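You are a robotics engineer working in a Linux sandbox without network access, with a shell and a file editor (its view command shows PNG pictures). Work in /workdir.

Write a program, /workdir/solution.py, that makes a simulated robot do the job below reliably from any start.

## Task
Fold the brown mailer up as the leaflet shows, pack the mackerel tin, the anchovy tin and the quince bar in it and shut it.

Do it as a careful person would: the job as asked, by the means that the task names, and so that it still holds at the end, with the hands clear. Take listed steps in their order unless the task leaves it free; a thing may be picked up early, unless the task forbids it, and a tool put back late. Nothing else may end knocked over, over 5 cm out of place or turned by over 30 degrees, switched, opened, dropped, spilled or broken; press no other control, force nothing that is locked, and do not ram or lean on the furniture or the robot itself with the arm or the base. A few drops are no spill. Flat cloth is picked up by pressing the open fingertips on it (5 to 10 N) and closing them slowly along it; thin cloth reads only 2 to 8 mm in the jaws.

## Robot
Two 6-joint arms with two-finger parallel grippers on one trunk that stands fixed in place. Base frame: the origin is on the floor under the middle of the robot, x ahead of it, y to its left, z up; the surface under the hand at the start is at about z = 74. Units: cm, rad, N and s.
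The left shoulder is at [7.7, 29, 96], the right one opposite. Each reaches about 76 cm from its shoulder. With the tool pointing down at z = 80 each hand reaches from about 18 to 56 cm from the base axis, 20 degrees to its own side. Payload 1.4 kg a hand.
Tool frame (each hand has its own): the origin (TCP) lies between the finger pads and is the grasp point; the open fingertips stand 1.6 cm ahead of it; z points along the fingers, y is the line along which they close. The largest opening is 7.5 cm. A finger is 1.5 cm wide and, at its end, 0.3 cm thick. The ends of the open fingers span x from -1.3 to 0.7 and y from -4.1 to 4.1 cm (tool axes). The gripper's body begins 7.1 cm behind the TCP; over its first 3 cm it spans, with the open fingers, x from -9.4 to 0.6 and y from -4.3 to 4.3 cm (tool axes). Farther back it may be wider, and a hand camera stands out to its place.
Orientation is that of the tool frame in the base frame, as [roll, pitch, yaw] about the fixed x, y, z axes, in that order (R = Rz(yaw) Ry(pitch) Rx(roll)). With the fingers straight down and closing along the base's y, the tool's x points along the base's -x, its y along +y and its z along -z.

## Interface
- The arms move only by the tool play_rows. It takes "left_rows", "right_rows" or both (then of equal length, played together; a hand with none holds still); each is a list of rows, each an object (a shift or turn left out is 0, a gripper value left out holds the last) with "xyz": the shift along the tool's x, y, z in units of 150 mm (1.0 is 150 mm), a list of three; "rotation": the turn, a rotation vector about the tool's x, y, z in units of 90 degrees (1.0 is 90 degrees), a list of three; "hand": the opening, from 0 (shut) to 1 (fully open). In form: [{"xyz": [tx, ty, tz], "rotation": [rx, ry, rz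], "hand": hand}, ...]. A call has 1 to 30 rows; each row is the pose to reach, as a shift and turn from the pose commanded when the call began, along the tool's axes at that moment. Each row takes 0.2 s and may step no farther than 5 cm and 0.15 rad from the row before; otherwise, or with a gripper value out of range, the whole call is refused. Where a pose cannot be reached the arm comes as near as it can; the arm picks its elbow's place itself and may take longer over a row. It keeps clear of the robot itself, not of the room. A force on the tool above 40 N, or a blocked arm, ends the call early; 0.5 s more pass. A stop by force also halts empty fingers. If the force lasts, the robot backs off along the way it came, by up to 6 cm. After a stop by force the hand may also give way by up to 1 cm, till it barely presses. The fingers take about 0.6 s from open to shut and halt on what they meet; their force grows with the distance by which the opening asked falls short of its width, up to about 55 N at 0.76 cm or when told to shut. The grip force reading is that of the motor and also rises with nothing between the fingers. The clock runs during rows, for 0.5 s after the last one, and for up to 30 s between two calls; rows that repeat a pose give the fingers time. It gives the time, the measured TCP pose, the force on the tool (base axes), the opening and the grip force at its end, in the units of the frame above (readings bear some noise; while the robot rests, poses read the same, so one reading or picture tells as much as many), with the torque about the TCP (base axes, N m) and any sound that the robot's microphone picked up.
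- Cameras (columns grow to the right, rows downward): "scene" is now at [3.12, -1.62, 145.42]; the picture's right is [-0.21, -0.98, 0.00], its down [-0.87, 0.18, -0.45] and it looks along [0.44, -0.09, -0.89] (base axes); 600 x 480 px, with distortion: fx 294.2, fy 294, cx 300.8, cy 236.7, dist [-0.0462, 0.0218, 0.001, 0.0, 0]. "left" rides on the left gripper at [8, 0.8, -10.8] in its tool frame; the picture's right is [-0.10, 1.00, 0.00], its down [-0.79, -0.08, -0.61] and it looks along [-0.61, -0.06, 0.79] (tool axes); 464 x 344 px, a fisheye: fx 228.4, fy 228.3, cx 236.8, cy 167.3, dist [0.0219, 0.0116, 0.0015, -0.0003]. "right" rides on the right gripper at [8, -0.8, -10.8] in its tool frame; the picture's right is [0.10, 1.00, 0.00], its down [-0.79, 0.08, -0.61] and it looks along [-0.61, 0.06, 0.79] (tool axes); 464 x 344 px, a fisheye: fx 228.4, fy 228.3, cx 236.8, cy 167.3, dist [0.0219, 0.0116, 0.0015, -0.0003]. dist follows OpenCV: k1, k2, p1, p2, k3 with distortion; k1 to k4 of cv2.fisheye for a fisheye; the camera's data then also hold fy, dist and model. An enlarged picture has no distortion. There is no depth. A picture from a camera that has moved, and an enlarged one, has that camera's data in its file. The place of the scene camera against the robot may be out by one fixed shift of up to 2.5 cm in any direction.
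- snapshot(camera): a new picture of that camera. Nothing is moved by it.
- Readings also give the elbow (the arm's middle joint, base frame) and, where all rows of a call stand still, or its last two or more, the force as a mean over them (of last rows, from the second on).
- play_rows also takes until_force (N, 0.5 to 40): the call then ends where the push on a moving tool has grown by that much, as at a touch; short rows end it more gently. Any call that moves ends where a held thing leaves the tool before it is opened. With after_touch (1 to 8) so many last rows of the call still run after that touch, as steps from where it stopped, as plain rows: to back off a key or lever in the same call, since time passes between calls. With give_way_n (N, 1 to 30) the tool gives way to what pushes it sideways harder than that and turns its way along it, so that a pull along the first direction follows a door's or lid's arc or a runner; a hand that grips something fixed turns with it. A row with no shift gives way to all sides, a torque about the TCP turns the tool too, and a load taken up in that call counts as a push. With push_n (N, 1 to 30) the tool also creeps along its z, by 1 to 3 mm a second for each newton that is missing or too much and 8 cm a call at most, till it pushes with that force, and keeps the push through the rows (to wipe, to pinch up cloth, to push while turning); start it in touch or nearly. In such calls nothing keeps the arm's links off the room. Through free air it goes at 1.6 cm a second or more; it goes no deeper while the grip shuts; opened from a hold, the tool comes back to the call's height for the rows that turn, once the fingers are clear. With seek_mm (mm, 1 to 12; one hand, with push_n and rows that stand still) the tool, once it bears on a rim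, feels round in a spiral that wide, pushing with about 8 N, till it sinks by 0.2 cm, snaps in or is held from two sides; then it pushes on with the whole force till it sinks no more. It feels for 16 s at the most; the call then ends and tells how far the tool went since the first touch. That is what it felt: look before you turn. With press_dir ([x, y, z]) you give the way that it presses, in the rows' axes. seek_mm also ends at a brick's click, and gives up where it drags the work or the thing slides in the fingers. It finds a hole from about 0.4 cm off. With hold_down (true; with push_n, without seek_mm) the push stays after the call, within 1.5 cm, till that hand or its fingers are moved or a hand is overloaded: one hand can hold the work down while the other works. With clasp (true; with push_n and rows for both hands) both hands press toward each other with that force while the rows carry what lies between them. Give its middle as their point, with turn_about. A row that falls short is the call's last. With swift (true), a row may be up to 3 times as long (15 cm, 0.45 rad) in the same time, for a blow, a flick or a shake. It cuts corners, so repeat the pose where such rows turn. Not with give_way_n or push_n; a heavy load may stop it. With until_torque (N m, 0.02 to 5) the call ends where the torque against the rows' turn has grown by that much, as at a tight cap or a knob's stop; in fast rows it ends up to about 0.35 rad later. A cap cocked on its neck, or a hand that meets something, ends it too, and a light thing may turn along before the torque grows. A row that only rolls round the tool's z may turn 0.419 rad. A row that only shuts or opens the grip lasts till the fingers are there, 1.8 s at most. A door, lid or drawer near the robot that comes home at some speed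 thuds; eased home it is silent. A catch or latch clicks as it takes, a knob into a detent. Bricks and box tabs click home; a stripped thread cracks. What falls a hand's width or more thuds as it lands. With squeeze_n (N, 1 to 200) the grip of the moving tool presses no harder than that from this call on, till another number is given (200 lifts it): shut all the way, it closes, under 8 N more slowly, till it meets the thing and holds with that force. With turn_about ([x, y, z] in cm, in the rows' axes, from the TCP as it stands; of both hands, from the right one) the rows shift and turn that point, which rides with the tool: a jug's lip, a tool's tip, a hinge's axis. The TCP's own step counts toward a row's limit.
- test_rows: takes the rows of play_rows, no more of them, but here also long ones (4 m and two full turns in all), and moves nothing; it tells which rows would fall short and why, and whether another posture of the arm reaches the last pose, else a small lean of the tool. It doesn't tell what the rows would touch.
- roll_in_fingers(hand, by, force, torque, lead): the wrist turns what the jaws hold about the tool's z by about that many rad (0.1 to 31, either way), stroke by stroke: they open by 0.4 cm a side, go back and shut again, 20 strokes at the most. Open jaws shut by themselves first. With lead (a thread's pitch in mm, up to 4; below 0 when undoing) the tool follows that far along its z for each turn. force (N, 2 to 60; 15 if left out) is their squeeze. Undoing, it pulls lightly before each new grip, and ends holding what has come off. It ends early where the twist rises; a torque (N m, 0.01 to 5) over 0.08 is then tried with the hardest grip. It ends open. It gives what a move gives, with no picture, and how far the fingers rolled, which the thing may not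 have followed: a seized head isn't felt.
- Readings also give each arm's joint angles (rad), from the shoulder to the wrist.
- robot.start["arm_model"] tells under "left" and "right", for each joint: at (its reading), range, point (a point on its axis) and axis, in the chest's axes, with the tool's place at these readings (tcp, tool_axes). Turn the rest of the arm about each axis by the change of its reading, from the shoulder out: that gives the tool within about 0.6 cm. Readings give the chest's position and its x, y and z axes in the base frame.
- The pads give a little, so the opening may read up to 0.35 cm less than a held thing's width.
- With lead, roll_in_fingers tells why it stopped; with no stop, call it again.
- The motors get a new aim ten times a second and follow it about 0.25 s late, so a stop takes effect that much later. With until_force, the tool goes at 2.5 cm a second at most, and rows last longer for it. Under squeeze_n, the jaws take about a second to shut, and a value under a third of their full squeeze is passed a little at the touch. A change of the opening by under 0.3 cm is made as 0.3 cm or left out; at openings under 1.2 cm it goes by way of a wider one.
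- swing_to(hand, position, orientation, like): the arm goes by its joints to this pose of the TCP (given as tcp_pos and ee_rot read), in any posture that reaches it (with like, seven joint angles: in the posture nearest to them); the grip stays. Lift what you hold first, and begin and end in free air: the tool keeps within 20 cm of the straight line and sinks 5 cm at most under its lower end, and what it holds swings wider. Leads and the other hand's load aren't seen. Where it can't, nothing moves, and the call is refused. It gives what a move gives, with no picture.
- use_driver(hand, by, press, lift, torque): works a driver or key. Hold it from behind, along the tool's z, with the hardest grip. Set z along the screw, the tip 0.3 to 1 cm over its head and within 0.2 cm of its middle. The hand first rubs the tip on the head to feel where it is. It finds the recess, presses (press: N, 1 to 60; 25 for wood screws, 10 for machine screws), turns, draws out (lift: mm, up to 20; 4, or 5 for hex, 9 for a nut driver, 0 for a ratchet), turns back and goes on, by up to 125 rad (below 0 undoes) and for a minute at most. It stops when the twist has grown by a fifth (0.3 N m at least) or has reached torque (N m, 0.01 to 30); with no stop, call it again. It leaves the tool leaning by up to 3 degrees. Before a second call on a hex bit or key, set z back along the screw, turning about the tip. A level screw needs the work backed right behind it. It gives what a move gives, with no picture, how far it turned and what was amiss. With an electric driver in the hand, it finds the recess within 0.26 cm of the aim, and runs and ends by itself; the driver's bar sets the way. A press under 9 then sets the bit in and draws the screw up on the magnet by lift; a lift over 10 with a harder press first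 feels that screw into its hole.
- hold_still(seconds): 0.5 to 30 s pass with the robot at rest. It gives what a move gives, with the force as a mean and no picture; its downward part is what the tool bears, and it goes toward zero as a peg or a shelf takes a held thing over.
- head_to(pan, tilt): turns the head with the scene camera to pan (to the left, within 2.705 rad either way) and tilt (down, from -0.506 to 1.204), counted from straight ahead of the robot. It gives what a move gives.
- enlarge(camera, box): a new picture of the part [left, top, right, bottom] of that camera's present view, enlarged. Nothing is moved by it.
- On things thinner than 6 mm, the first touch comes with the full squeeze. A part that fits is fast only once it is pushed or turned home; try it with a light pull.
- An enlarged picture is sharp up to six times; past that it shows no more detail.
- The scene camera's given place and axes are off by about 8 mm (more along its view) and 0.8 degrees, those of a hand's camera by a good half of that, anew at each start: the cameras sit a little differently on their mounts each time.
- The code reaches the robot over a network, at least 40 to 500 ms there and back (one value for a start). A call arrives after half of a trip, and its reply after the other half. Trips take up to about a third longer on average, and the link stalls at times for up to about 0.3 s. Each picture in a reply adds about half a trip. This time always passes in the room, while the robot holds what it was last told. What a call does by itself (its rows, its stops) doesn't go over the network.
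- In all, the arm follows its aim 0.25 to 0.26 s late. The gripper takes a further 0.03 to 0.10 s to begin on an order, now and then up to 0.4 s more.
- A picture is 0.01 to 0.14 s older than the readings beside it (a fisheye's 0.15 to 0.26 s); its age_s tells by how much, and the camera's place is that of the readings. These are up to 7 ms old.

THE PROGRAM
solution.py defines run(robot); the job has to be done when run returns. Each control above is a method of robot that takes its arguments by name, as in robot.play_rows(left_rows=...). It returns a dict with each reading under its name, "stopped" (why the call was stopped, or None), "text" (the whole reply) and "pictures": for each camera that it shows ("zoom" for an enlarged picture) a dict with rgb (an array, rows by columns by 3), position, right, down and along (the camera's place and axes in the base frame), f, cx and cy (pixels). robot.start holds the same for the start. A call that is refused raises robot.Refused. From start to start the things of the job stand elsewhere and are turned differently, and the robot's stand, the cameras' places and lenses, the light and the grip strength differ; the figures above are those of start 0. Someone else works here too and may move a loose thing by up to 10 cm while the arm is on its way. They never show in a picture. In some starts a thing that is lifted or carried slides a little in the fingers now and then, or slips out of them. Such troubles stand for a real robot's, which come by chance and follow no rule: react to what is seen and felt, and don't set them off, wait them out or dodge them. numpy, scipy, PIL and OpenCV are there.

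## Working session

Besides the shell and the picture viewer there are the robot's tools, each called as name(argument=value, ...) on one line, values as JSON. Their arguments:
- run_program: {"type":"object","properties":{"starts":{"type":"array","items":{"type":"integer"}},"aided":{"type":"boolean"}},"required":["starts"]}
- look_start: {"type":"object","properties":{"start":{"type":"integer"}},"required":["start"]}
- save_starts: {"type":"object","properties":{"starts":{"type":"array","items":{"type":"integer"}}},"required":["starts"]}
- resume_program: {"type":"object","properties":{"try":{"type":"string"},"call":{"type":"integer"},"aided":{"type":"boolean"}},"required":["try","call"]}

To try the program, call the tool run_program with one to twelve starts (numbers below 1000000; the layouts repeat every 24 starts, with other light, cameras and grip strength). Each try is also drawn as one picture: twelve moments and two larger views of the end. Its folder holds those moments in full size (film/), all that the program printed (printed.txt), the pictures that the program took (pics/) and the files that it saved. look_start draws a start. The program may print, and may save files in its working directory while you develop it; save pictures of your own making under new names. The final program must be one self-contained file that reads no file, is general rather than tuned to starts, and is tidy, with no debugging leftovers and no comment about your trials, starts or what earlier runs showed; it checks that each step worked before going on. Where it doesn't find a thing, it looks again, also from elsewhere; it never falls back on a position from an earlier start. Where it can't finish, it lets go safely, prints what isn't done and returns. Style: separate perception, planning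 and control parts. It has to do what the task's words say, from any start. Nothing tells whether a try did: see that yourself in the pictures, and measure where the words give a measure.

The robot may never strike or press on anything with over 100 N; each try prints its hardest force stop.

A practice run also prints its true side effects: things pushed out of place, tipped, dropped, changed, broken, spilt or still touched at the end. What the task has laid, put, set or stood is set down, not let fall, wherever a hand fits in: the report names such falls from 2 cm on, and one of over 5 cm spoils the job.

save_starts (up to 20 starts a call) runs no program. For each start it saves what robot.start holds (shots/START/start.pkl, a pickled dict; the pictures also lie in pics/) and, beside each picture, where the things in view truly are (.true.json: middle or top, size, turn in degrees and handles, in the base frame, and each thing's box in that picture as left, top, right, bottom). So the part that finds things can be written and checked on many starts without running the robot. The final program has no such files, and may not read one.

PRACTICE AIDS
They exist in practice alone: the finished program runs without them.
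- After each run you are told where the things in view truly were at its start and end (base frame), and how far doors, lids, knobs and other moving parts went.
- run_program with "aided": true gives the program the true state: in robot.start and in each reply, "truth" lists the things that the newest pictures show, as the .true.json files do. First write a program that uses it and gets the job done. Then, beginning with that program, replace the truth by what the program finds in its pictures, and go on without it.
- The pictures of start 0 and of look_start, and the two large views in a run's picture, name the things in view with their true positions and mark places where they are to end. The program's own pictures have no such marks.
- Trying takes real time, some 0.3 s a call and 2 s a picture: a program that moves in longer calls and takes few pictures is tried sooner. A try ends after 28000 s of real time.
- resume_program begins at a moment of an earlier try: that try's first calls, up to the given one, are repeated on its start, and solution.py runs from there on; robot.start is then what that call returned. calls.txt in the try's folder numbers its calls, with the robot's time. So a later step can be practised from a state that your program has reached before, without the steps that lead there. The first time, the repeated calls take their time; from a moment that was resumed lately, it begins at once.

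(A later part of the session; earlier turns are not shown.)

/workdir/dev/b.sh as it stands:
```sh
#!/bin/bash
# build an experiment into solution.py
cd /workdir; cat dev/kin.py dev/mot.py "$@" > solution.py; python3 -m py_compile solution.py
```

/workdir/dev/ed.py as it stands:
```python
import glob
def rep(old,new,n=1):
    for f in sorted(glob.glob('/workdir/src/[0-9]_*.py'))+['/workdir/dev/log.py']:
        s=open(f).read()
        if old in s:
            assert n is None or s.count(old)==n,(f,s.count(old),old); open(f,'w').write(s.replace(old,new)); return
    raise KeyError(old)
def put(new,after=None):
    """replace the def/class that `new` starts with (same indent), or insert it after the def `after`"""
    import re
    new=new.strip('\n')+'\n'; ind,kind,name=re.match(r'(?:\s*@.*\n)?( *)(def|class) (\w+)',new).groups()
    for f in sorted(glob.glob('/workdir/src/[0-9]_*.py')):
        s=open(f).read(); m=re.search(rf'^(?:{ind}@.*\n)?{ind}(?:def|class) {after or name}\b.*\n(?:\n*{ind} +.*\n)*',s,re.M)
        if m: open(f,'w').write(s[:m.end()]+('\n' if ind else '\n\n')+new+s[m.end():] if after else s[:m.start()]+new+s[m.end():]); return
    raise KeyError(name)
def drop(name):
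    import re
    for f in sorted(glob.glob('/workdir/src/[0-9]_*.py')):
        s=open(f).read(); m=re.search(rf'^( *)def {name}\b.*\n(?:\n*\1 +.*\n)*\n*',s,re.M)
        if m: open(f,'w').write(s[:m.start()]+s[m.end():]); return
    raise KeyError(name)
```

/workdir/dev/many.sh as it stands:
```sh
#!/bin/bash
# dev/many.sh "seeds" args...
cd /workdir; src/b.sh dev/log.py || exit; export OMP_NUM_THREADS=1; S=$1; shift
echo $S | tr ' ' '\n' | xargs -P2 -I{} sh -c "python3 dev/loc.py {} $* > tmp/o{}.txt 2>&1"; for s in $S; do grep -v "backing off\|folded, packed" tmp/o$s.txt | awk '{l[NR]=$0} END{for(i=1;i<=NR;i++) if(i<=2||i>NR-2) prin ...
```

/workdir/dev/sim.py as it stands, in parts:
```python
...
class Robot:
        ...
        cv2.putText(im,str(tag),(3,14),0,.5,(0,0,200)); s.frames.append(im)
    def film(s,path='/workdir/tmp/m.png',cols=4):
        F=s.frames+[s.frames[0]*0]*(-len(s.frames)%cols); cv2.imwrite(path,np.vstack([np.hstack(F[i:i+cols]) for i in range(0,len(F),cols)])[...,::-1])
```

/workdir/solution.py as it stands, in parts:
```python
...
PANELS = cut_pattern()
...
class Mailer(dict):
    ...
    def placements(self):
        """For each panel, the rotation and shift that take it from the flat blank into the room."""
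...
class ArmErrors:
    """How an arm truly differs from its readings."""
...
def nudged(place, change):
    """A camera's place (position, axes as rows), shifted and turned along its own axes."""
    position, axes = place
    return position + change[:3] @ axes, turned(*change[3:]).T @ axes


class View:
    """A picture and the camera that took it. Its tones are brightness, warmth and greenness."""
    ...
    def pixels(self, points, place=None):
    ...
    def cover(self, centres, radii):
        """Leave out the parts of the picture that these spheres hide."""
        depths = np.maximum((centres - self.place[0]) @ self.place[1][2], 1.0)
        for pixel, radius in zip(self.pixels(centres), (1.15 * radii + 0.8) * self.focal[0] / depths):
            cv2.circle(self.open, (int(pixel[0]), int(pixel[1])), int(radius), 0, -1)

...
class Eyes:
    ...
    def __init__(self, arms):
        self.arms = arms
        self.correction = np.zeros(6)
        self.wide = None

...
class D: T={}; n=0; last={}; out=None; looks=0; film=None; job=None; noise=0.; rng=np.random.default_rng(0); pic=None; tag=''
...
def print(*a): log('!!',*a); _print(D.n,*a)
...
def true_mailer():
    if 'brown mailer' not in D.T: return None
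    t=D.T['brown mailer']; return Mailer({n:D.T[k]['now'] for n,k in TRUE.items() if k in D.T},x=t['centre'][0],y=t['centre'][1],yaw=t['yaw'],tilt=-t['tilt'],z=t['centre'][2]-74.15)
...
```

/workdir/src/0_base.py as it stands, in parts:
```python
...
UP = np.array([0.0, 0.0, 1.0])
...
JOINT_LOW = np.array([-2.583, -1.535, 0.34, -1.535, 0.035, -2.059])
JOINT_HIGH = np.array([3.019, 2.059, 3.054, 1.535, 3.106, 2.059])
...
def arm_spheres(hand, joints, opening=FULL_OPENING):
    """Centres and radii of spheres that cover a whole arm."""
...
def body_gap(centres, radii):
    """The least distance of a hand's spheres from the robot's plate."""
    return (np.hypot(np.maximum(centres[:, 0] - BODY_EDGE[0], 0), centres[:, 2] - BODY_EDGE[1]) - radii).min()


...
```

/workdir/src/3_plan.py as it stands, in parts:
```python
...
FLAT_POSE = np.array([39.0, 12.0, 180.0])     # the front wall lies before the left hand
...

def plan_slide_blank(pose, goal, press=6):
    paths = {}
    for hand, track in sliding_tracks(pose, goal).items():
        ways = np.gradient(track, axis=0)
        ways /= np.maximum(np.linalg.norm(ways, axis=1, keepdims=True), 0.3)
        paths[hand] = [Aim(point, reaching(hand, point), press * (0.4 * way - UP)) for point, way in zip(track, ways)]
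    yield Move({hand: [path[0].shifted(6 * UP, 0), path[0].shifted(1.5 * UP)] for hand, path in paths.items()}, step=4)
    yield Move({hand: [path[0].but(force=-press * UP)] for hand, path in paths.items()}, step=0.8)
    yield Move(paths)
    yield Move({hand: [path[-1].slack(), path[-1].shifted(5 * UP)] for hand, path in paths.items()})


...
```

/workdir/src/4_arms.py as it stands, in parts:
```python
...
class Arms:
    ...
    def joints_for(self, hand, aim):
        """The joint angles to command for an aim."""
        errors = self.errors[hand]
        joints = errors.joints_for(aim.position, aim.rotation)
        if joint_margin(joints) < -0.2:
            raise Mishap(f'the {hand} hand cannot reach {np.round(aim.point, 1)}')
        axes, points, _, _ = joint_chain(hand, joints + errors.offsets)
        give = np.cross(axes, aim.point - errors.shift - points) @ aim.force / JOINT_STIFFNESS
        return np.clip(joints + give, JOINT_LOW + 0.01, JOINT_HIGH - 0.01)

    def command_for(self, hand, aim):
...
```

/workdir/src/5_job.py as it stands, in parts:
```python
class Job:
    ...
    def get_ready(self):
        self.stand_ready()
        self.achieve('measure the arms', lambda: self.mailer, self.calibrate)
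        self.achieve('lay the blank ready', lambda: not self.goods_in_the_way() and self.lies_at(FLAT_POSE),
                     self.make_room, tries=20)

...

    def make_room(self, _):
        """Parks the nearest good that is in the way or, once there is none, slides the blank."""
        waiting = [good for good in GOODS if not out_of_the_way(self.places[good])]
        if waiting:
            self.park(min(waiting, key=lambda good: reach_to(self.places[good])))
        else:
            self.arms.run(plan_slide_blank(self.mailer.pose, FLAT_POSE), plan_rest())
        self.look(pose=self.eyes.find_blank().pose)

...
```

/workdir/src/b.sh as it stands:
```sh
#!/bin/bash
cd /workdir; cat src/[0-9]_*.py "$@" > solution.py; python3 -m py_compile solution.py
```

```bash
cd /workdir && grep -v "rest0\|blank0\|blank1\|blank3" tmp/L3.txt | cut -c1-190 | head -40
```

```text
== measure the arms (call 2, 5s)
== lay the blank ready (call 2, 5s)
3 approach0 box 43.4,-6.8,-1 m:50.6,42.0,1.0,24 a:36.6,34.1,0.9,171 q:49.2,-32.1,0.9,-57 |l -9.3,41.3,10.6 d0.3,0.3,0.5   
5 grasp0 |l -7.3,41.1,0.6   
6 grasp1 |l -7.3,41.1,0.6 w5.77   
7 grasp2 |l -7.3,41.0,0.6 w4.57   
8 carry0 a:35.9,34.2,2.1,170 |l -8.1,40.9,1.8 d-0.6,0.1,-0.6 w4.57   
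9 carry1 a:38.8,47.7,2.8,-153 |l -5.5,54.5,2.5 w4.57   
10 set_down0 a:38.7,47.7,0.9,-153 |l -5.5,54.5,0.6 w4.57   
11 set_down1 |l -5.7,54.4,2.8 d-0.3,-0.3,-0.5 w5.47   
12 set_down2 |l -6.1,54.2,9.7 d-0.2,-0.2,-0.6 w5.47   
15 approach0 |r 3.6,-21.5,9.4   
17 grasp0 |r 6.0,-25.1,0.4   
18 grasp1 |r 6.2,-25.1,0.4 w5.57   
19 grasp2 |r 6.2,-25.1,0.4 w4.39   
20 carry0 q:48.8,-32.1,1.9,-57 |r 5.7,-25.1,1.5 d-0.6,0.1,-0.9 w4.38   
21 carry1 q:47.7,-38.9,2.1,-13 |r 4.7,-32.1,1.7 d-0.4,-0.0,-0.6 w4.38   
22 set_down0 q:47.5,-38.9,0.9,-13 |r 4.5,-32.1,0.5 d-0.7,0.1,0.1 w4.38   
23 set_down1 |r 4.9,-32.1,2.9 w5.27   
24 set_down2 |r 3.7,-31.9,9.6 w5.27   
29 slide_blank2 box 42.1,-3.8,-2 |l -4.1,34.9,0.1 d0.6,-0.2,-0.2 |r -4.6,-2.3,0.4   
35 slide_blank2 box 42.0,-3.8,-12 |l 3.3,22.9,0.4 d-2.4,0.2,0.1 |r -8.0,-8.2,0.4   
41 slide_blank2 box 41.2,-3.4,-21 |l -0.1,18.0,0.4 d-1.7,-0.4,0.1 |r -3.0,-12.0,0.4 d0.9,0.8,0.1   
47 slide_blank2 box 39.3,-0.9,-47 |l -9.5,15.1,0.4 d-1.7,-1.6,0.1 |r 0.3,-10.4,0.4 d0.2,0.8,0.1   
53 slide_blank2 box 38.1,1.4,-67 |l -12.5,11.8,0.4 d-1.0,-2.0,0.1 |r 4.1,-7.6,0.4 d-0.1,0.7,0.1   
59 slide_blank2 box 36.7,3.6,-79 |l -17.9,14.7,0.1 d-1.1,-2.6,-0.2 |r 7.1,-6.0,0.4 d-0.3,0.6,0.1   
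65 slide_blank2 box 36.3,6.1,-101 |l -15.8,7.2,0.4 d-0.0,-1.9,0.1 |r 9.4,-3.8,0.3 d-0.6,0.5,0.0   
71 slide_blank2 box 36.8,7.5,-122 |l -15.6,6.5,0.4 d0.0,-1.8,0.1 |r 11.5,3.5,0.4   
77 slide_blank2 box 37.2,8.9,-141 |l -14.9,-3.0,0.4 d1.1,-1.7,0.1 |r 9.8,10.6,0.4 d-1.2,0.4,0.1   
83 slide_blank2 box 39.3,11.2,-151 |l -5.2,-8.5,0.4 d1.1,-0.5,0.1 |r 20.2,17.8,0.1   
89 slide_blank2 box 40.1,11.5,-156 |l -2.6,-9.0,0.4 d1.2,-0.4,0.1 |r 14.6,23.4,0.1 d-0.7,0.2,-0.2   
95 slide_blank2 box 40.1,11.7,-160 |l -1.6,-9.1,0.4 d1.1,-0.2,0.1 |r 12.6,24.7,0.1 d-0.7,0.2,-0.2   
101 slide_blank2 box 40.1,11.9,-165 |l -1.0,-9.1,0.4 d0.8,-0.1,0.1 |r 10.4,25.9,0.1 d-0.7,0.2,-0.2   
107 slide_blank2 box 40.1,11.9,-168 |l -0.6,-9.1,0.4 |r 7.7,26.7,0.4 d-1.3,0.2,0.1   
113 slide_blank2 box 40.1,11.9,-170 |l -0.3,-9.1,0.4 |r 6.3,27.0,0.4 d-1.3,0.1,0.1   
119 slide_blank2 box 40.0,11.8,-171 |l 0.1,-9.2,0.4 d0.7,-0.0,0.1 |r 5.6,27.2,0.4 d-1.2,0.1,0.1   
125 slide_blank2 |l 0.2,-9.2,0.4 |r 4.6,27.3,0.5 d-1.4,0.1,0.2   
131 slide_blank2 box 39.9,11.8,-173 |l 0.3,-9.4,0.4 d0.6,-0.2,0.1 |r 4.4,27.3,0.4 d-1.4,0.0,0.1   
!! Stopped: could not lay the blank ready. Not done: laying out the work, folding the mailer, packing the goods, shutting the lid.
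```

```bash
cd /workdir && ls runs | tail -5; for s in 23 5 4 9; do echo "-- $s"; grep -E " slide[0-9]| slide_blank2|!!" runs/083_start$s/log.txt | cut -c1-170 | head -14; done
```

```text
082_start5
083_start23
083_start4
083_start5
083_start9
-- 23
108 slide_blank2 box 41.5,10.0,170 |l 2.5,-12.4,0.4 d-0.8,0.5,0.1 |r 3.1,23.9,0.3 
121 slide_blank2 box 40.5,11.6,176 |l 2.6,-9.5,0.4 d-0.6,0.2,0.1 |r -0.2,27.7,0.4 d0.8,0.5,0.1 
!! Trying to raise the front wall: the left fingers stand 0.0 cm apart, which does not fit the front wall.
268 slide0 B=89 |l -33.0,23.4,4.3 d-0.0,-0.2,0.6 
269 slide1 |l -33.1,22.8,2.3 d-0.1,-0.7,0.3 
270 slide2 m:51.2,26.9,1.0,89 |l -26.3,10.6,2.1 d-0.2,0.5,0.1 
271 slide3 |l -26.4,9.8,8.1 d-0.2,-0.3,-0.9 
!! Trying to shut the lid: the left fingers stand 0.0 cm apart, which does not fit the front wall.
!! Trying to shut the lid: the left fingers stand 0.0 cm apart, which does not fit the front wall.
!! Stopped: could not shut the lid. Not done: shutting the lid.
-- 5
108 slide_blank2 box 34.8,6.8,-98 |l -18.2,1.0,0.4 d0.4,0.8,0.1 |r 14.9,0.1,0.4 d-0.5,0.4,0.1 
121 slide_blank2 box 38.2,10.2,-152 |l -14.4,-0.8,0.5 d0.5,-1.0,0.2 |r 11.0,11.6,0.1 
134 slide_blank2 box 40.1,11.4,-170 |l -1.1,-9.5,0.4 d0.7,0.1,0.1 |r 7.7,25.8,0.3 d-1.0,-0.0,0.0 
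147 slide_blank2 box 39.7,11.7,-175 |l 0.4,-9.7,0.4 d0.6,-0.2,0.1 |r 3.6,27.2,0.3 d-0.9,-0.1,0.0 
160 slide_blank2 |l 0.5,-9.4,0.4 d0.6,-0.2,0.1 |r 2.7,27.6,0.3 
!! Trying to raise the front wall: the left hand cannot reach [36.4 20.5 76.3].
!! Trying to raise the back wall: the left fingers stand 0.0 cm apart, which does not fit the front wall.
!! Trying to raise the back wall: the left fingers stand 0.0 cm apart, which does not fit the front wall.
!! Trying to raise the back wall: the left fingers stand 0.0 cm apart, which does not fit the front wall.
!! Trying to raise the back wall: the left fingers stand 0.0 cm apart, which does not fit the front wall.
!! Stopped: could not raise the back wall. Not done: folding the mailer, packing the goods, shutting the lid.
-- 4
89 slide_blank2 box 38.8,8.2,-135 |l -16.7,-4.3,0.4 d0.8,-0.5,0.1 |r 8.3,2.7,0.4 
102 slide_blank2 box 37.8,10.5,-173 |l -15.2,-7.3,0.5 d1.2,-0.6,0.2 |r 3.3,16.3,0.4 d-1.1,-0.0,0.1 
115 slide_blank2 box 38.8,11.6,-178 |l 0.0,-9.6,0.3 d1.1,0.1,0.0 |r 0.6,27.7,0.3 d-0.7,0.5,0.0 
!! Trying to raise the front wall: stopped in row 10 (left hand): the held thing left the tool; the commanded pose is now the measured one.
!! Trying to raise the front wall: the left hand cannot reach [36.3 16.  76.6].
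!! While backing off: the left hand cannot reach [36.6 11.7 81.7]
!! Trying to raise the front wall: the right hand cannot reach [41.4 29.1 81.3].
!! Trying to raise the front wall: the right hand cannot reach [40.2 29.3 81.3].
!! Trying to raise the front wall: the right hand cannot reach [38.7 28.9 81.3].
!! Stopped: could not raise the front wall. Not done: folding the mailer, packing the goods, shutting the lid.
-- 9
!! Trying to lay the blank ready: the left fingers stand 0.0 cm apart, which does not fit the anchovy tin.
106 slide0 |l -6.6,-23.5,4.3 
107 slide1 |l -6.6,-23.6,2.4 
108 slide2 |l 24.7,-15.2,0.1 d1.3,1.4,-1.9 
109 slide3 |l 23.8,-16.3,8.3 d0.3,0.3,-0.7 
119 slide0 |l -6.3,-23.4,4.0 
120 slide1 |l -6.5,-23.5,2.4 
121 slide2 |l 24.6,-15.4,0.1 d1.1,1.2,-1.9 
122 slide3 |l 23.7,-16.3,8.2 d0.2,0.3,-0.8 
132 slide0 |l -6.1,-23.4,4.2 d0.5,0.0,0.5 
133 slide1 |l -6.5,-23.5,2.4 
134 slide2 |l 24.8,-15.4,0.1 d1.3,1.3,-1.9 
135 slide3 |l 23.9,-16.3,8.2 d0.4,0.3,-0.8 
145 slide0 |l -6.0,-23.2,3.9 d0.6,0.2,0.2 
```

```bash
cd /workdir && sed -n 1,112p dev/sim.py | cut -c1-260
```

```text
"""Local MuJoCo copy of the cell (approximate). Robot(seed,pose,angles) emulates the robot interface."""
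import sys,math,json,copy,numpy as np,mujoco,cv2
from scipy.spatial import ConvexHull
exec(open('/workdir/dev/kin.py').read()); exec(open('/workdir/dev/model.py').read())
TRUE={'front':'front wall','back':'back wall','lid':'lid','flap':'tuck flap'}
for s_ in('left','right'): TRUE.update({s_+' front ear':s_+' front ear',s_+' back ear':s_+' back ear',s_+' wing':s_+' lid wing',s_+' outer':s_+' outer wall',s_+' top':s_+' wall top',s_+' inner':s_+' inner wall'})
ITEMS={'mackerel tin':((10,5.4,2),.13,(40,140,60)),'anchovy tin':((10,4.6,1.8),.07,(200,50,40)),'quince bar':((9.6,4.4,1.8),.09,(220,190,40))}
def v(a,k=.01): return ' '.join(f'{x*k:.6g}' for x in np.ravel(a))
def layout(n):
    out={}
    for cam in('scene','left','right'):
        d=json.load(open(f'/workdir/shots/{n%24}/pics/000_{cam}.true.json')); 
        for t in (d if isinstance(d,list) else d['things']):
            if t['name'] in ITEMS or t['name']=='brown mailer': out[t['name']]=(*t['centre'][:2],t['yaw'])
    for k,p in (('mackerel tin',(60,45,20)),('anchovy tin',(40,48,70)),('quince bar',(45,-45,0))): out.setdefault(k,p)
    return out
def collision_outline(n):
    o=np.array(PANELS[n][3],float)
    if n.endswith(('outer','top')): o[:,1]=np.clip(o[:,1],-6.55,6.55)
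    if n.endswith('ear'): o[:,1]=np.sign(o[:,1])*np.maximum(abs(o[:,1]),6.75)
    if n.endswith('outer'): o[:,0]=np.sign(o[:,0])*np.where(abs(o[:,0])<11,10.16,abs(o[:,0])-.1)
    if n.endswith('inner'): o[:,0]=np.sign(o[:,0])*np.clip(abs(o[:,0]),17.4,23.42)
    if n=='base': o[:,0]=np.clip(o[:,0],-9.9,9.9)
    if n in('front','back'): o[:,1]=np.sign(o[:,1])*np.minimum(abs(o[:,1]),12.6)
    return o
def build(rng,mu):
    assets=[]; act=[]
    def mesh(name,pts): assets.append(f'<mesh name="{name}" vertex="{v(pts)}"/>'); return f'type="mesh" mesh="{name}" name="{name}"'
    def panel(n):
        par,pt,ax,_=PANELS[n]; o=collision_outline(n)-pt; pp=PANELS[par][1] if par else (0,0)
        j='<freejoint name="box"/>' if not par else f'<joint name="{n}" axis="{ax[0]} {ax[1]} 0" armature="3e-5" damping="{.00025*hinge_len(n)}" solreffriction=".004 1" solimpfriction=".999 .9999 .001" range="-175 178" solreflimit=".004 1" solimplimit=".99 .99
        g=mesh(n,[(x,y,z) for x,y in o for z in(-.149,.149)])
        return f'<body name="{n}" pos="{v([pt[0]-pp[0],pt[1]-pp[1],0])}">{j}<geom {g} density="170" friction=".45" rgba=".8 .63 .42 1"/>'+''.join(panel(c) for c in PANELS if PANELS[c][0]==n)+'</body>'
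    def arm(h):
        s=SIDE[h]; c=2 if s>0 else 4; G=f'contype="{c}" conaffinity="1" rgba=".3 .3 .32 1"'; fr=np.array([.5,1,1,.09,.09,.09])*rng.uniform(.8,1.25,6)
        J=lambda i,ax,ref=0:f'<joint name="{h}{i}" axis="{v(ax,1)}" ref="{ref}" armature="{.03 if i<3 else .003}" damping="{5 if i<3 else .7}" frictionloss="{fr[i]}" solreffriction=".004 1" solimpfriction=".999 .9999 .001"/>'
        for i in range(6): act.append(f'<position name="{h}{i}" joint="{h}{i}" kp="{80 if i<3 else 10}"/>')
        F=''
        for k in(1,-1):
            tip=[(.5,0,1.6),(-.6,0,1.6),(.5,.25,1.6),(-.6,.25,1.6),(.6,0,-1.4),(-3.5,0,-1.4),(.6,.75,-1.4),(-3.5,.5,-1.4)]
            mid=[(.6,0,-1.4),(-3.5,0,-1.4),(.6,.75,-1.4),(-3.5,.5,-1.4),(.6,0.1,-5.6),(.6,2.3,-5.6),(-7.5,.1,-5.6),(-7.5,1.6,-5.6)]
            F+=f'<body name="{h}f{k}" gravcomp="1"><joint name="{h}f{k}" type="slide" axis="0 {k} 0" range="0 .0376" armature="1" damping="150"/>'
            for nm,P in(('tip',tip),('mid',mid)): F+=f'<geom {mesh(f"{h} {nm}{k}",np.array(P)*[1,k,1])} {G} mass=".02" friction="{mu}" priority="1"/>'
            F+=f'<geom name="{h} root{k}" type="box" pos="{v([-4.35,k*1.25,-6.35])}" size="{v([4.95,1.15,.75])}" {G} mass=".02"/></body>'
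        act.append(f'<position name="{h}g" joint="{h}f1" kp="29000" forcerange="-110 110"/>')
        return f'''<body pos="{v([6,30*s,96])}" gravcomp="1">{J(0,[0,0,-s])}<geom size=".03" mass=".5" contype="0" conaffinity="0" group="3"/>
<body pos=".02 0 0" gravcomp="1">{J(1,[0,1,0])}<geom name="{h} upper" type="capsule" fromto="0 0 0 0 0 .264" size=".03" mass="1.2" {G}/>
<body pos="0 0 .264" gravcomp="1">{J(2,[0,1,0])}<geom name="{h} fore" type="capsule" fromto="-.06 0 .025 -.06 0 .215" size=".033" mass="1" {G}/>
<body pos="{v([-FORE*math.sin(FORE_BEND),0,FORE*math.cos(FORE_BEND)])}" gravcomp="1">{J(3,[0,1,0])}<geom name="{h} wrist" size=".045" mass=".3" {G}/><geom name="{h} link" type="capsule" fromto="-.029 0 0 -.041 0 .074" size=".028" mass=".1" {G}/><geom name="{h}
<body pos="0 0 {WRIST/100}" gravcomp="1">{J(4,[-s,0,0],90)}<geom size=".02" mass=".3" contype="0" conaffinity="0" group="3"/>
<body gravcomp="1">{J(5,[0,0,-s])}<geom size=".02" mass=".1" contype="0" conaffinity="0" group="3"/><body name="{h}" pos="{v([CRANK,0,HAND])}" quat="1 0 0 .001" gravcomp="1">
<geom name="{h} body" type="box" pos="{v([-4.4,0,-8.15])}" size="{v([4.7,4.3,1.05])}" mass=".2" {G}/><geom name="{h} motor" type="cylinder" fromto="{v([-4.4,0,-9.2,-4.4,0,-18])}" size=".029" mass=".3" {G}/>
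<geom name="{h} cam" type="box" pos="{v([8,.8*s,-10.8])}" size=".012 .012 .012" mass=".02" {G}/><geom name="{h} stalk" type="capsule" fromto="{v([8,.8*s,-10.8,-1,0,-11.3])}" size=".007" mass=".02" {G}/>{F}'''+'</body>'*7
    W=panel('base')+arm('left')+arm('right')
    for n,(sz,m,col) in ITEMS.items(): W+=f'<body name="{n}"><freejoint name="{n}"/><geom name="{n}" type="box" size="{v(sz,.005)}" mass="{m}" friction=".45" rgba="{v(col,1/255)} 1"/></body>'
    return f'''<mujoco><option timestep=".002" integrator="implicitfast" cone="elliptic" impratio="10"><flag multiccd="enable"/></option>
<default><geom solref=".004 1" solimp=".99 .999 .0003"/></default><asset>{''.join(assets)}</asset><worldbody>
<geom name="table" type="plane" pos="0 0 .74" size="2 2 .1" friction=".5" group="3"/><geom name="plate" type="box" pos="0 0 .87" size=".208 .5 .004" group="3"/>{W}</worldbody>
<equality>{''.join(f'<joint joint1="{h}f1" joint2="{h}f-1" solref=".004 1" solimp=".99 .999 .001"/>' for h in SIDE)}</equality><actuator>{''.join(act)}</actuator></mujoco>'''
def hinge_len(n): return 20 if n in('front','back') else 18 if n in('lid','flap') else 5.8 if n.endswith('ear') else 11.7 if n.endswith('wing') else 13.1 if n.endswith('top') else 12.3 if n.endswith('inner') else 12.8
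class Robot:
    local=True; gap=.5
    class Refused(Exception): pass
    def __init__(s,seed=0,pose=None,bent={},err=1.,items=None,latched=()):
        rng=s.rng=np.random.default_rng(seed); s.mu=rng.uniform(.6,.9) if err else .7
        s.m=m=mujoco.MjModel.from_xml_string(build(rng,s.mu)); s.d=d=mujoco.MjData(m); s.err={}
        for h in SIDE:
            e=rng.normal(0,.2,3)*err; r=unit(rng.normal(size=3))*math.radians(rng.uniform(2,5))*err; s.err[h]=(e,r)
            m.body(h).pos[:]+=e/100; m.body(h).quat[:]=np.roll(Rot.from_rotvec(r).as_quat(),1)
        L=layout(seed); L.update(items or {})
        if pose is not None: L['brown mailer']=pose
        for n,p in L.items():
            a=math.radians(p[2])/2; d.joint('box' if n=='brown mailer' else n).qpos[:]=[p[0]/100,p[1]/100,.74+(ITEMS[n][0][2]/200+sum(p[3:])/100 if n in ITEMS else .0015),math.cos(a),0,0,math.sin(a)]
        s.N=list(TRUE); s.ji=np.array([m.joint(n).id for n in s.N]); s.qi=m.jnt_qposadr[s.ji]; s.di=m.jnt_dofadr[s.ji]
        s.len=np.array([hinge_len(n) for n in s.N])*(rng.uniform(.8,1.25) if err else 1)
        s.keep=np.array([.58 if PANELS[n][2][0] else .52 for n in s.N])+(rng.uniform(-.02,.02) if err else 0)
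        s.hi=np.zeros(len(s.N)); s.lo=s.hi.copy(); s.set=s.hi.copy(); s.latched=set(latched); s.sound=''
        for n,(top,now) in bent.items(): i=s.N.index(n); s.hi[i]=max(top,0); s.lo[i]=min(top,0); s.set[i]=np.sign(top)*s.keep[i]*(abs(top)-11); d.qpos[s.qi[i]]=math.radians(now)
        s.qa={h:np.array([m.joint(f'{h}{i}').qposadr[0] for i in range(6)]) for h in SIDE}; s.ca={h:m.actuator(h+'0').id for h in SIDE}
        s.cmd={h:(np.array([28,32*SIDE[h],97.]),frame([0,0,-1],[-1,0,0])) for h in SIDE}; s.q={h:ik(h,*s.cmd[h]) for h in SIDE}; s.g={h:1. for h in SIDE}
        for h in SIDE:
            d.qpos[s.qa[h]]=s.q[h]; d.ctrl[s.ca[h]+6]=.0375
            for k in(1,-1): d.joint(f'{h}f{k}').qpos=.0375
        s.hits={}; s.frames=[]; s.worst=0; s.run(.5); s.start=s.reply()
    def creases(s):
        m=s.m; a=np.degrees(s.d.qpos[s.qi]); s.hi=np.maximum(s.hi,a); s.lo=np.minimum(s.lo,a)
        top=np.maximum(np.maximum(s.hi,-s.lo),11); el=top-s.keep*(top-11); s.set=np.clip(s.set,a-el,a+el)
        M=s.len*(1.+.3*np.exp(-(top-11)/25))/100; k=M/np.radians(el); ref=s.set.copy()
        for h in SIDE:
            i=[s.N.index(f'{h} {p}') for p in('outer','top','inner')]
            if h not in s.latched and abs(a[i[0]]-90)<5 and a[i[1]]>70 and abs(a[i].sum()-270)<5: s.latched.add(h); s.sound='heard: click, click'
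            if h in s.latched: k[i]=3; ref[i]=(89.6,80.5,99)
        m.jnt_stiffness[s.ji]=k; m.qpos_spring[s.qi]=np.radians(ref); m.dof_frictionloss[s.di]=s.len*.0011
    def force(s,h):
        q=s.d.qpos[s.qa[h]]; J=lever(h,q,fk(h,q)[0])/100; A=np.hstack([J,chain(h,q)[0]])
        return -np.linalg.solve(A,np.array([80,80,80,10,10,10])*(s.d.ctrl[s.ca[h]:s.ca[h]+6]-q)-np.array([5,5,5,.7,.7,.7])*s.d.qvel[s.m.jnt_dofadr[[s.m.joint(f'{h}{i}').id for i in range(6)]]])[:3]
    def run(s,T,to={},g={}):
        n=max(1,round(T/.02)); q0=dict(s.q); d=s.d
        s.g.update(g)
        for i in range(1,n+1):
            for h in SIDE:
                c=s.ca[h]; d.ctrl[c:c+6]=q0[h]+(to.get(h,q0[h])-q0[h])*i/n; d.ctrl[c+6]+=min(.00125,max(-.00125 if d.ctrl[c+6]>.005 else -.0003,(s.g[h]*.0375 if s.g[h]>0 else -.0015)-d.ctrl[c+6]))
            s.creases(); mujoco.mj_step(s.m,d,10)
        s.q.update(to); f=np.zeros(6); now={}
        for i,c in enumerate(d.contact):
            a,b=s.m.geom(c.geom1),s.m.geom(c.geom2)
            if a.name=='table' and b.contype[0]==1: continue
            mujoco.mj_contactForce(s.m,d,i,f); k=tuple(x.name for x in sorted((a,b),key=lambda x:-x.contype[0])); now[k]=now.get(k,0)+f[0]
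        s.now=now
        for k,x in now.items(): s.hits[k]=max(s.hits.get(k,0),x)
    def angles(s): return dict(zip(s.N,np.degrees(s.d.qpos[s.qi])))
    def place(s,n):
```

```bash
cd /workdir && PYTHONPATH=dev python3 - <<'E'
from ed import *
rep("press * (0.4 * way - UP)","press * (0.6 * way - UP)")
rep("self.make_room, tries=20)","self.make_room, tries=28)")
E
time dev/many.sh "3 12 18 0" to=raise_the_front; for s in 3 12 18 0; do grep -c blank2 tmp/L$s.txt; done
```

```text
3 250s worst 16 box 37.0,12.0,-175 F=0 B=-0 Ld=0 Tk=-0 lfe=0 lbe=0 lw=0 lo=0 lt=-0 li=-0 rfe=0 rbe=0 rw=0 ro=0 rt=-0 ri=0 
12 53 Trying to lay the blank ready: a hand fell short of its aim.
12 264s worst 17 box 38.5,11.9,175 F=0 B=-0 Ld=0 Tk=-0 lfe=0 lbe=0 lw=0 lo=0 lt=-0 li=-0 rfe=0 rbe=0 rw=0 ro=0 rt=-0 ri=-0 
18 131s worst 14 box 39.4,12.0,-177 F=0 B=0 Ld=-0 Tk=0 lfe=0 lbe=0 lw=0 lo=-0 lt=0 li=-0 rfe=0 rbe=0 rw=0 ro=0 rt=-0 ri=-0 
0 77s worst 15 box 39.2,11.8,-176 F=-0 B=0 Ld=-0 Tk=-0 lfe=0 lbe=0 lw=0 lo=0 lt=-0 li=0 rfe=0 rbe=0 rw=0 ro=-0 rt=0 ri=-0 
22
17
6
4
real	0m37.727s
user	1m10.952s
sys	0m0.135s
```

```bash
cd /workdir && grep  "blank2\|blank1" tmp/L3.txt | cut -c1-150 | sed -n '1,8p;21,44p'; dev/lg 12 51 54 260
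```

```text
28 slide_blank1 |l -0.5,27.9,0.4 |r -1.0,-9.1,0.4   
29 slide_blank2 box 41.9,-3.3,-2 |l -4.3,34.8,0.1 |r -4.7,-2.1,0.4   
34 slide_blank1 |l -6.6,22.0,0.4 |r 6.0,-9.9,0.5 d-0.9,-0.2,0.2   
35 slide_blank2 box 39.9,-2.9,-11 |l 8.0,22.5,0.5 |r -6.6,-8.3,0.4   
40 slide_blank1 |l -6.8,22.0,0.4 |r 11.8,-9.6,0.5 d-0.9,-0.3,0.2   
41 slide_blank2 box 37.1,-2.2,-26 |l 6.4,23.5,0.5 |r -0.2,-12.1,0.4   
46 slide_blank1 |l -7.3,15.8,0.4 |r 12.7,3.3,0.6 d-0.6,-0.6,0.3   
47 slide_blank2 box 35.0,-2.3,-35 |l 6.0,18.2,0.5 |r 4.1,-4.1,0.4 d0.5,0.8,0.1   
88 slide_blank1 |l -7.6,-9.0,0.3 |r 1.3,27.5,0.5 d0.7,-0.5,0.2   
89 slide_blank2 box 33.0,10.5,-154 |l -19.2,-1.6,0.4 |r 8.4,24.4,0.4 d-0.7,0.1,0.1   
94 slide_blank1 |l -6.8,-9.4,0.4 |r 0.4,28.0,0.5 d0.7,-0.3,0.2   
95 slide_blank2 box 32.6,11.4,-163 |l -18.5,-4.0,0.4 d-0.5,0.5,0.1 |r 2.6,27.3,0.4 d-0.7,0.1,0.1   
100 slide_blank1 |l -6.3,-9.5,0.4 |r 0.1,28.1,0.4   
101 slide_blank2 box 33.1,11.8,-167 |l -17.3,-5.0,0.4 |r 0.4,28.0,0.4 d-0.8,-0.0,0.1   
106 slide_blank1 |l -0.6,-8.6,0.3 |r 0.8,28.0,0.4   
107 slide_blank2 box 33.6,11.9,-168 |l -10.2,-6.9,0.4 d-1.1,0.5,0.1 |r 0.8,28.0,0.4   
112 slide_blank1 |l -0.2,-8.7,0.3 |r 0.6,28.0,0.4   
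113 slide_blank2 box 34.1,11.9,-169 |l -9.4,-7.1,0.4 d-1.1,0.5,0.1 |r 0.6,28.0,0.4   
118 slide_blank1 |l -0.2,-9.0,0.3 |r 0.2,27.8,0.4   
119 slide_blank2 box 34.7,11.9,-170 |l -8.6,-7.3,0.4 d-1.2,0.6,0.1 |r 0.3,27.8,0.4   
124 slide_blank1 |l -0.1,-9.1,0.3 |r 0.8,27.8,0.4   
125 slide_blank2 box 35.1,11.8,-171 |l -7.6,-7.8,0.4 d-0.9,0.4,0.1 |r 0.8,27.9,0.4   
130 slide_blank1 |l 0.1,-9.3,0.3 |r -0.1,27.6,0.4   
131 slide_blank2 |l -7.5,-7.7,0.4 d-1.4,0.6,0.1 |r 0.0,27.6,0.4 d-0.5,-0.4,0.1   
136 slide_blank1 |l 0.0,-9.1,0.3 |r 1.4,27.9,0.4   
137 slide_blank2 box 36.7,11.9,-172 |l -6.1,-8.1,0.4 d-1.4,0.4,0.1 |r 0.4,27.9,0.5 d-1.0,0.0,0.2   
142 slide_blank1 |l 0.5,-9.0,0.4 |r 0.7,28.1,0.4   
143 slide_blank2 |l -5.4,-8.3,0.4 d-1.2,0.3,0.1 |r 0.9,28.0,0.4 d-0.7,0.1,0.1   
148 slide_blank1 |l 0.4,-9.1,0.4 |r -0.2,28.0,0.4   
149 slide_blank2 box 36.9,11.9,-175 |l -5.2,-8.3,0.4 d-1.3,0.4,0.1 |r 0.2,28.0,0.4 d-0.8,-0.0,0.1   
154 slide_blank1 |l 0.6,-8.9,0.4 |r 0.1,28.1,0.4   
155 slide_blank2 |l -5.0,-8.5,0.4 d-1.4,0.3,0.1 |r 0.2,28.1,0.4   
51 slide_blank0 |l 0.1,27.8,2.1 |r 0.4,-8.9,2.4 d0.4,0.2,0.6
52 slide_blank1 |l -0.5,28.1,0.5 d-0.5,0.2,0.2 |r -0.8,-9.0,0.5 d-0.8,0.1,0.2
    hand out of reach row 10: would meet the plate
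53 slide_blank2 box 46.4,-4.1,7 |l -7.1,35.7,0.2 |r -6.2,-0.8,0.4
!! Trying to lay the blank ready: a hand fell short of its aim.
```

```bash
cd /workdir && PYTHONPATH=dev python3 - <<'E'
from ed import *
rep("def plan_slide_blank(pose, goal, press=6):","def plan_slide_blank(pose, goal, press):")
rep("def make_room(self, _):","def make_room(self, attempt):")
rep("plan_slide_blank(self.mailer.pose, FLAT_POSE)","plan_slide_blank(self.mailer.pose, FLAT_POSE, min(6 + attempt, 14))")
rep("press * (0.6 * way - UP)","press * (0.55 * way - UP)")
E
sed -i 's/rng.uniform(.6,.9) if err/rng.uniform(.66,.9) if err/' dev/sim.py
time dev/many.sh "3 12 9 1" to=raise_the_front; for s in 3 12 9 1; do grep -c blank2 tmp/L$s.txt; done
```

```text
3 138s worst 25 box 38.5,11.9,-176 F=0 B=0 Ld=-0 Tk=0 lfe=0 lbe=0 lw=0 lo=0 lt=0 li=-0 rfe=0 rbe=0 rw=0 ro=0 rt=-0 ri=0 
12 53 Trying to lay the blank ready: a hand fell short of its aim.
12 63 Trying to lay the blank ready: a hand fell short of its aim.
12 109 Trying to lay the blank ready: a hand fell short of its aim.
12 258s worst 35 box 38.4,12.0,175 F=-0 B=-0 Ld=-0 Tk=0 lfe=0 lbe=0 lw=0 lo=0 lt=0 li=-0 rfe=0 rbe=0 rw=0 ro=0 rt=-0 ri=-0 
9 53 Trying to lay the blank ready: a hand fell short of its aim.
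9 63 Trying to lay the blank ready: a hand fell short of its aim.
9 148s worst 24 box 38.8,12.3,176 F=-0 B=-0 Ld=-0 Tk=0 lfe=0 lbe=0 lw=0 lo=0 lt=0 li=0 rfe=0 rbe=0 rw=0 ro=0 rt=-0 ri=0 
1 41 Trying to lay the blank ready: a hand fell short of its aim.
1 126s worst 26 box 39.2,12.3,178 F=-0 B=0 Ld=-0 Tk=0 lfe=0 lbe=0 lw=0 lo=-0 lt=0 li=0 rfe=0 rbe=0 rw=0 ro=0 rt=0 ri=0 
9
11
4
7
real	0m36.455s
user	1m1.621s
sys	0m0.226s
```

```bash
cd /workdir && PYTHONPATH=dev python3 - <<'E'
from ed import *
rep("""        return np.clip(joints + give, JOINT_LOW + 0.01, JOINT_HIGH - 0.01)
""","""        for share in (1, 0.8, 0.6, 0.4, 0.2):
            command = np.clip(joints + share * give, JOINT_LOW + 0.01, JOINT_HIGH - 0.01)
            if not give.any() or body_gap(*arm_spheres(hand, command)) > 1:
                break
        return command
""")
rep("min(6 + attempt, 14)","min(6 + attempt / 2, 12)")
E
grep -n "plate" dev/sim.py | cut -c1-220 | tail -2; time dev/many.sh "12 9 1 4"; for s in 12 9 1 4; do grep -c blank2 tmp/L$s.txt; done
```

```text
58:<geom name="table" type="plane" pos="0 0 .74" size="2 2 .1" friction=".5" group="3"/><geom name="plate" type="box" pos="0 0 .87" size=".208 .5 .004" group="3"/>{W}</worldbody>
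136:                if min(map(plate_gap,sp))<.5: why=f'hand out of reach row {i}: would meet the plate'
12 310 Trying to fold the left wing: the left fingers stand 0 cm apart, which does not fit the lid with its wing.
12 324 Trying to fold the left wing: the left fingers stand 0 cm apart, which does not fit the lid with its wing.
12 701s worst 29 box 41.7,1.4,-84 F=85 lw=93 rw=96 
9 113 Trying to turn the box: the right fingers stand 0.09 cm apart, which does not fit the front wall.
9 514s worst 29 box 41.5,1.0,-81 F=85 lw=96 rw=99 
1 500s worst 28 box 41.7,0.5,-83 F=85 rw=94 
4 214 Trying to fold the left wing: the left fingers stand 0 cm apart, which does not fit the lid with its wing.
4 228 Trying to fold the left wing: the left fingers stand 0 cm apart, which does not fit the lid with its wing.
4 518s worst 29 box 42.0,2.1,-82 F=85 rw=95 
11
4
6
4
real	2m1.116s
user	3m32.907s
sys	0m0.203s
```

```bash
cd /workdir && cat > dev/recs.py <<'E'
import sys,glob,pickle,cv2,numpy as np; sys.path[:0]=['/workdir']
import solution as S
def load(f):
    d=pickle.load(open(f,'rb')); p=d['pic']; p['rgb']=cv2.imdecode(p['rgb'],1); S.D.T=d['truth']; d['true']=S.true_mailer(); d['name']=f.split('/')[-3].replace('_start','s')+':'+f.split('/')[-1][:4].lstrip('0'); return d
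def view(d):
    v=S.View(d['pic']); v.place=S.nudged(v.place,d['correction'])
    for h in S.SIDE:
        e=S.ArmErrors(**d['errors'][h]); c,r=S.arm_spheres(h,d['joints'][h]+e.offsets,d['opening'][h]); v.cover(c+e.shift,r)
    return v
def draw(img,v,m,col):
    for (R,t),p in zip(zip(*m.placements()),S.PANELS.values()):
        c=np.column_stack([p.outline,np.zeros(len(p.outline))])@R.T+t
        cv2.polylines(img,[np.int32(v.pixels(c)*16)],True,col,1,cv2.LINE_AA,4)
def sheet(ims,cols,size,path='/workdir/tmp/m.png'):
    ims=[cv2.resize(i,size,interpolation=cv2.INTER_AREA) for i in ims]; ims+=[ims[0]*0]*(-len(ims)%cols)
    cv2.imwrite(path,np.vstack([np.hstack(ims[i:i+cols]) for i in range(0,len(ims),cols)])[...,::-1])
E
PYTHONPATH=dev python3 - <<'E'
from recs import *
fs=sorted(glob.glob('runs/083_start23/rec/*mailer.pkl')); print(len(fs),[f[-15:-11] for f in fs]); ims=[]
for f in fs[4::2][:12]:
    d=load(f); v=view(d); im=d['pic']['rgb'].copy(); cv2.putText(im,d['name'],(5,40),0,1.2,(255,255,0),2); ims.append(im)
print(im.shape,d['pic']['f'],v.place)
sheet(ims,4,(340,340))
E
```

```text
Traceback (most recent call last):
  File "<stdin>", line 1, in <module>
  File "/workdir/dev/recs.py", line 1, in <module>
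    import sys,glob,pickle,cv2,numpy as np; sys.path[:0]=['/workdir']
    ^^^^^^^^^^^^^^^^^^^^^^^^^^^^^^^^^^^^^^
ModuleNotFoundError: No module named 'cv2'
```

View /workdir/tmp/m.png

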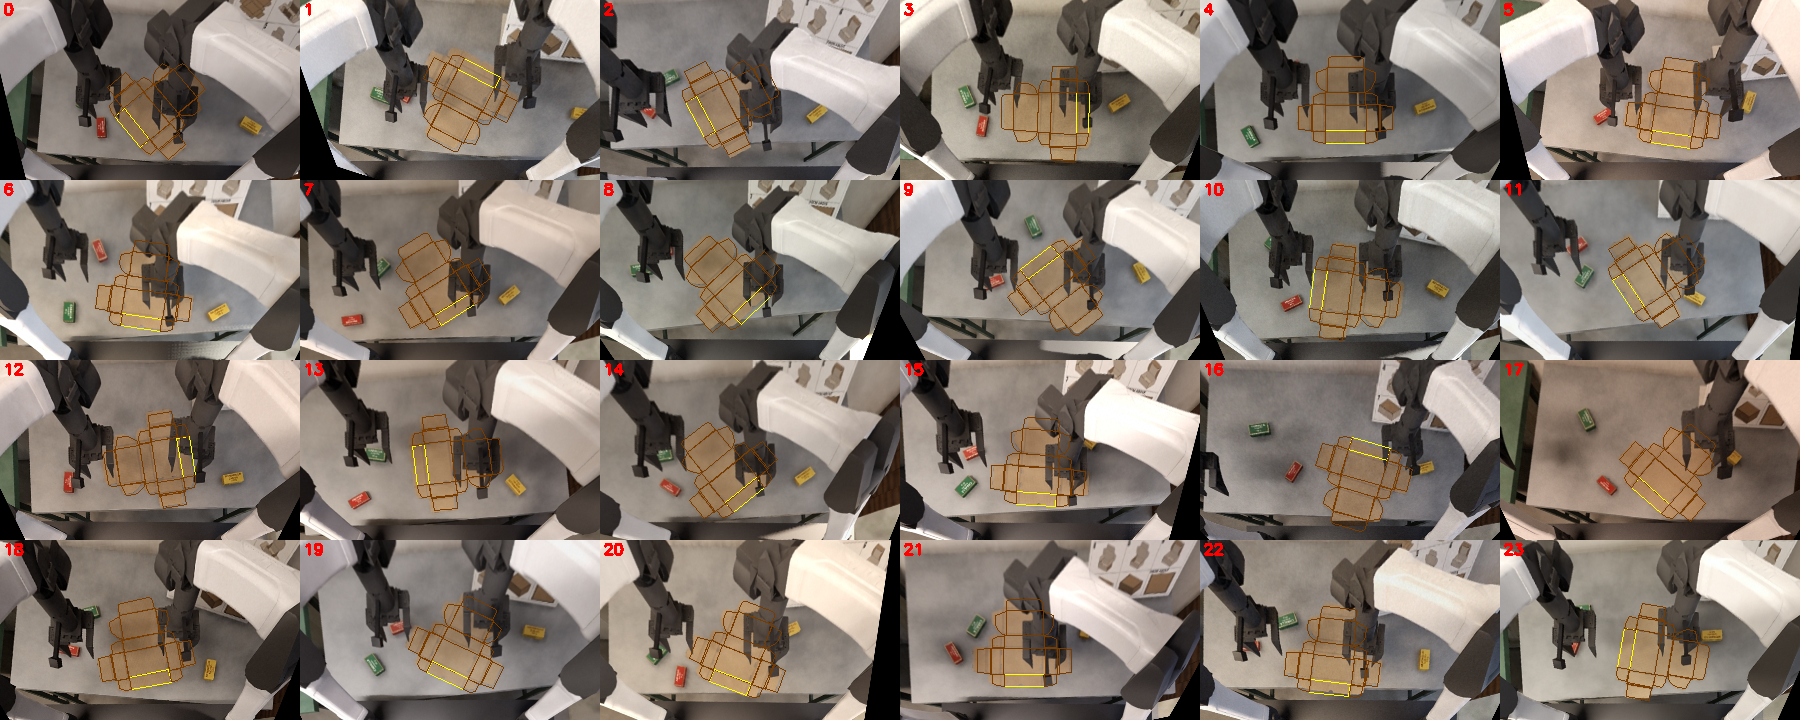

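```bash
cd /workdir && printf '#!/bin/bash\ncd /workdir; OMP_NUM_THREADS=1 PYTHONPATH=$PYTHONPATH:/workdir/dev exec python3 "$@"\n' > py && chmod +x py && ./py - <<'E' && echo ok
from recs import *
fs=sorted(glob.glob('runs/083_start23/rec/*mailer.pkl')); print(len(fs),[f[-15:-11] for f in fs]); ims=[]
for f in fs[4::2][:12]:
    d=load(f); v=view(d); im=d['pic']['rgb'].copy(); cv2.putText(im,d['name'],(5,40),0,1.2,(255,255,0),2); ims.append(im)
print(im.shape,d['pic']['f'],v.place)
sheet(ims,4,(340,340))
E
```

```text
29 ['0080', '0099', '0112', '0125', '0148', '0165', '0167', '0168', '0180', '0187', '0194', '0206', '0218', '0227', '0232', '0244', '0252', '0264', '0283', '0290', '0302', '0309', '0321', '0328', '0342', '0355', '0370', '0377', '0384']
(479, 600, 3) 533.9 (array([  5.07,  -0.19, 145.6 ]), array([[ 0.  , -1.  ,  0.01],
       [-0.87, -0.01, -0.49],
       [ 0.49, -0.  , -0.87]]))
ok
```

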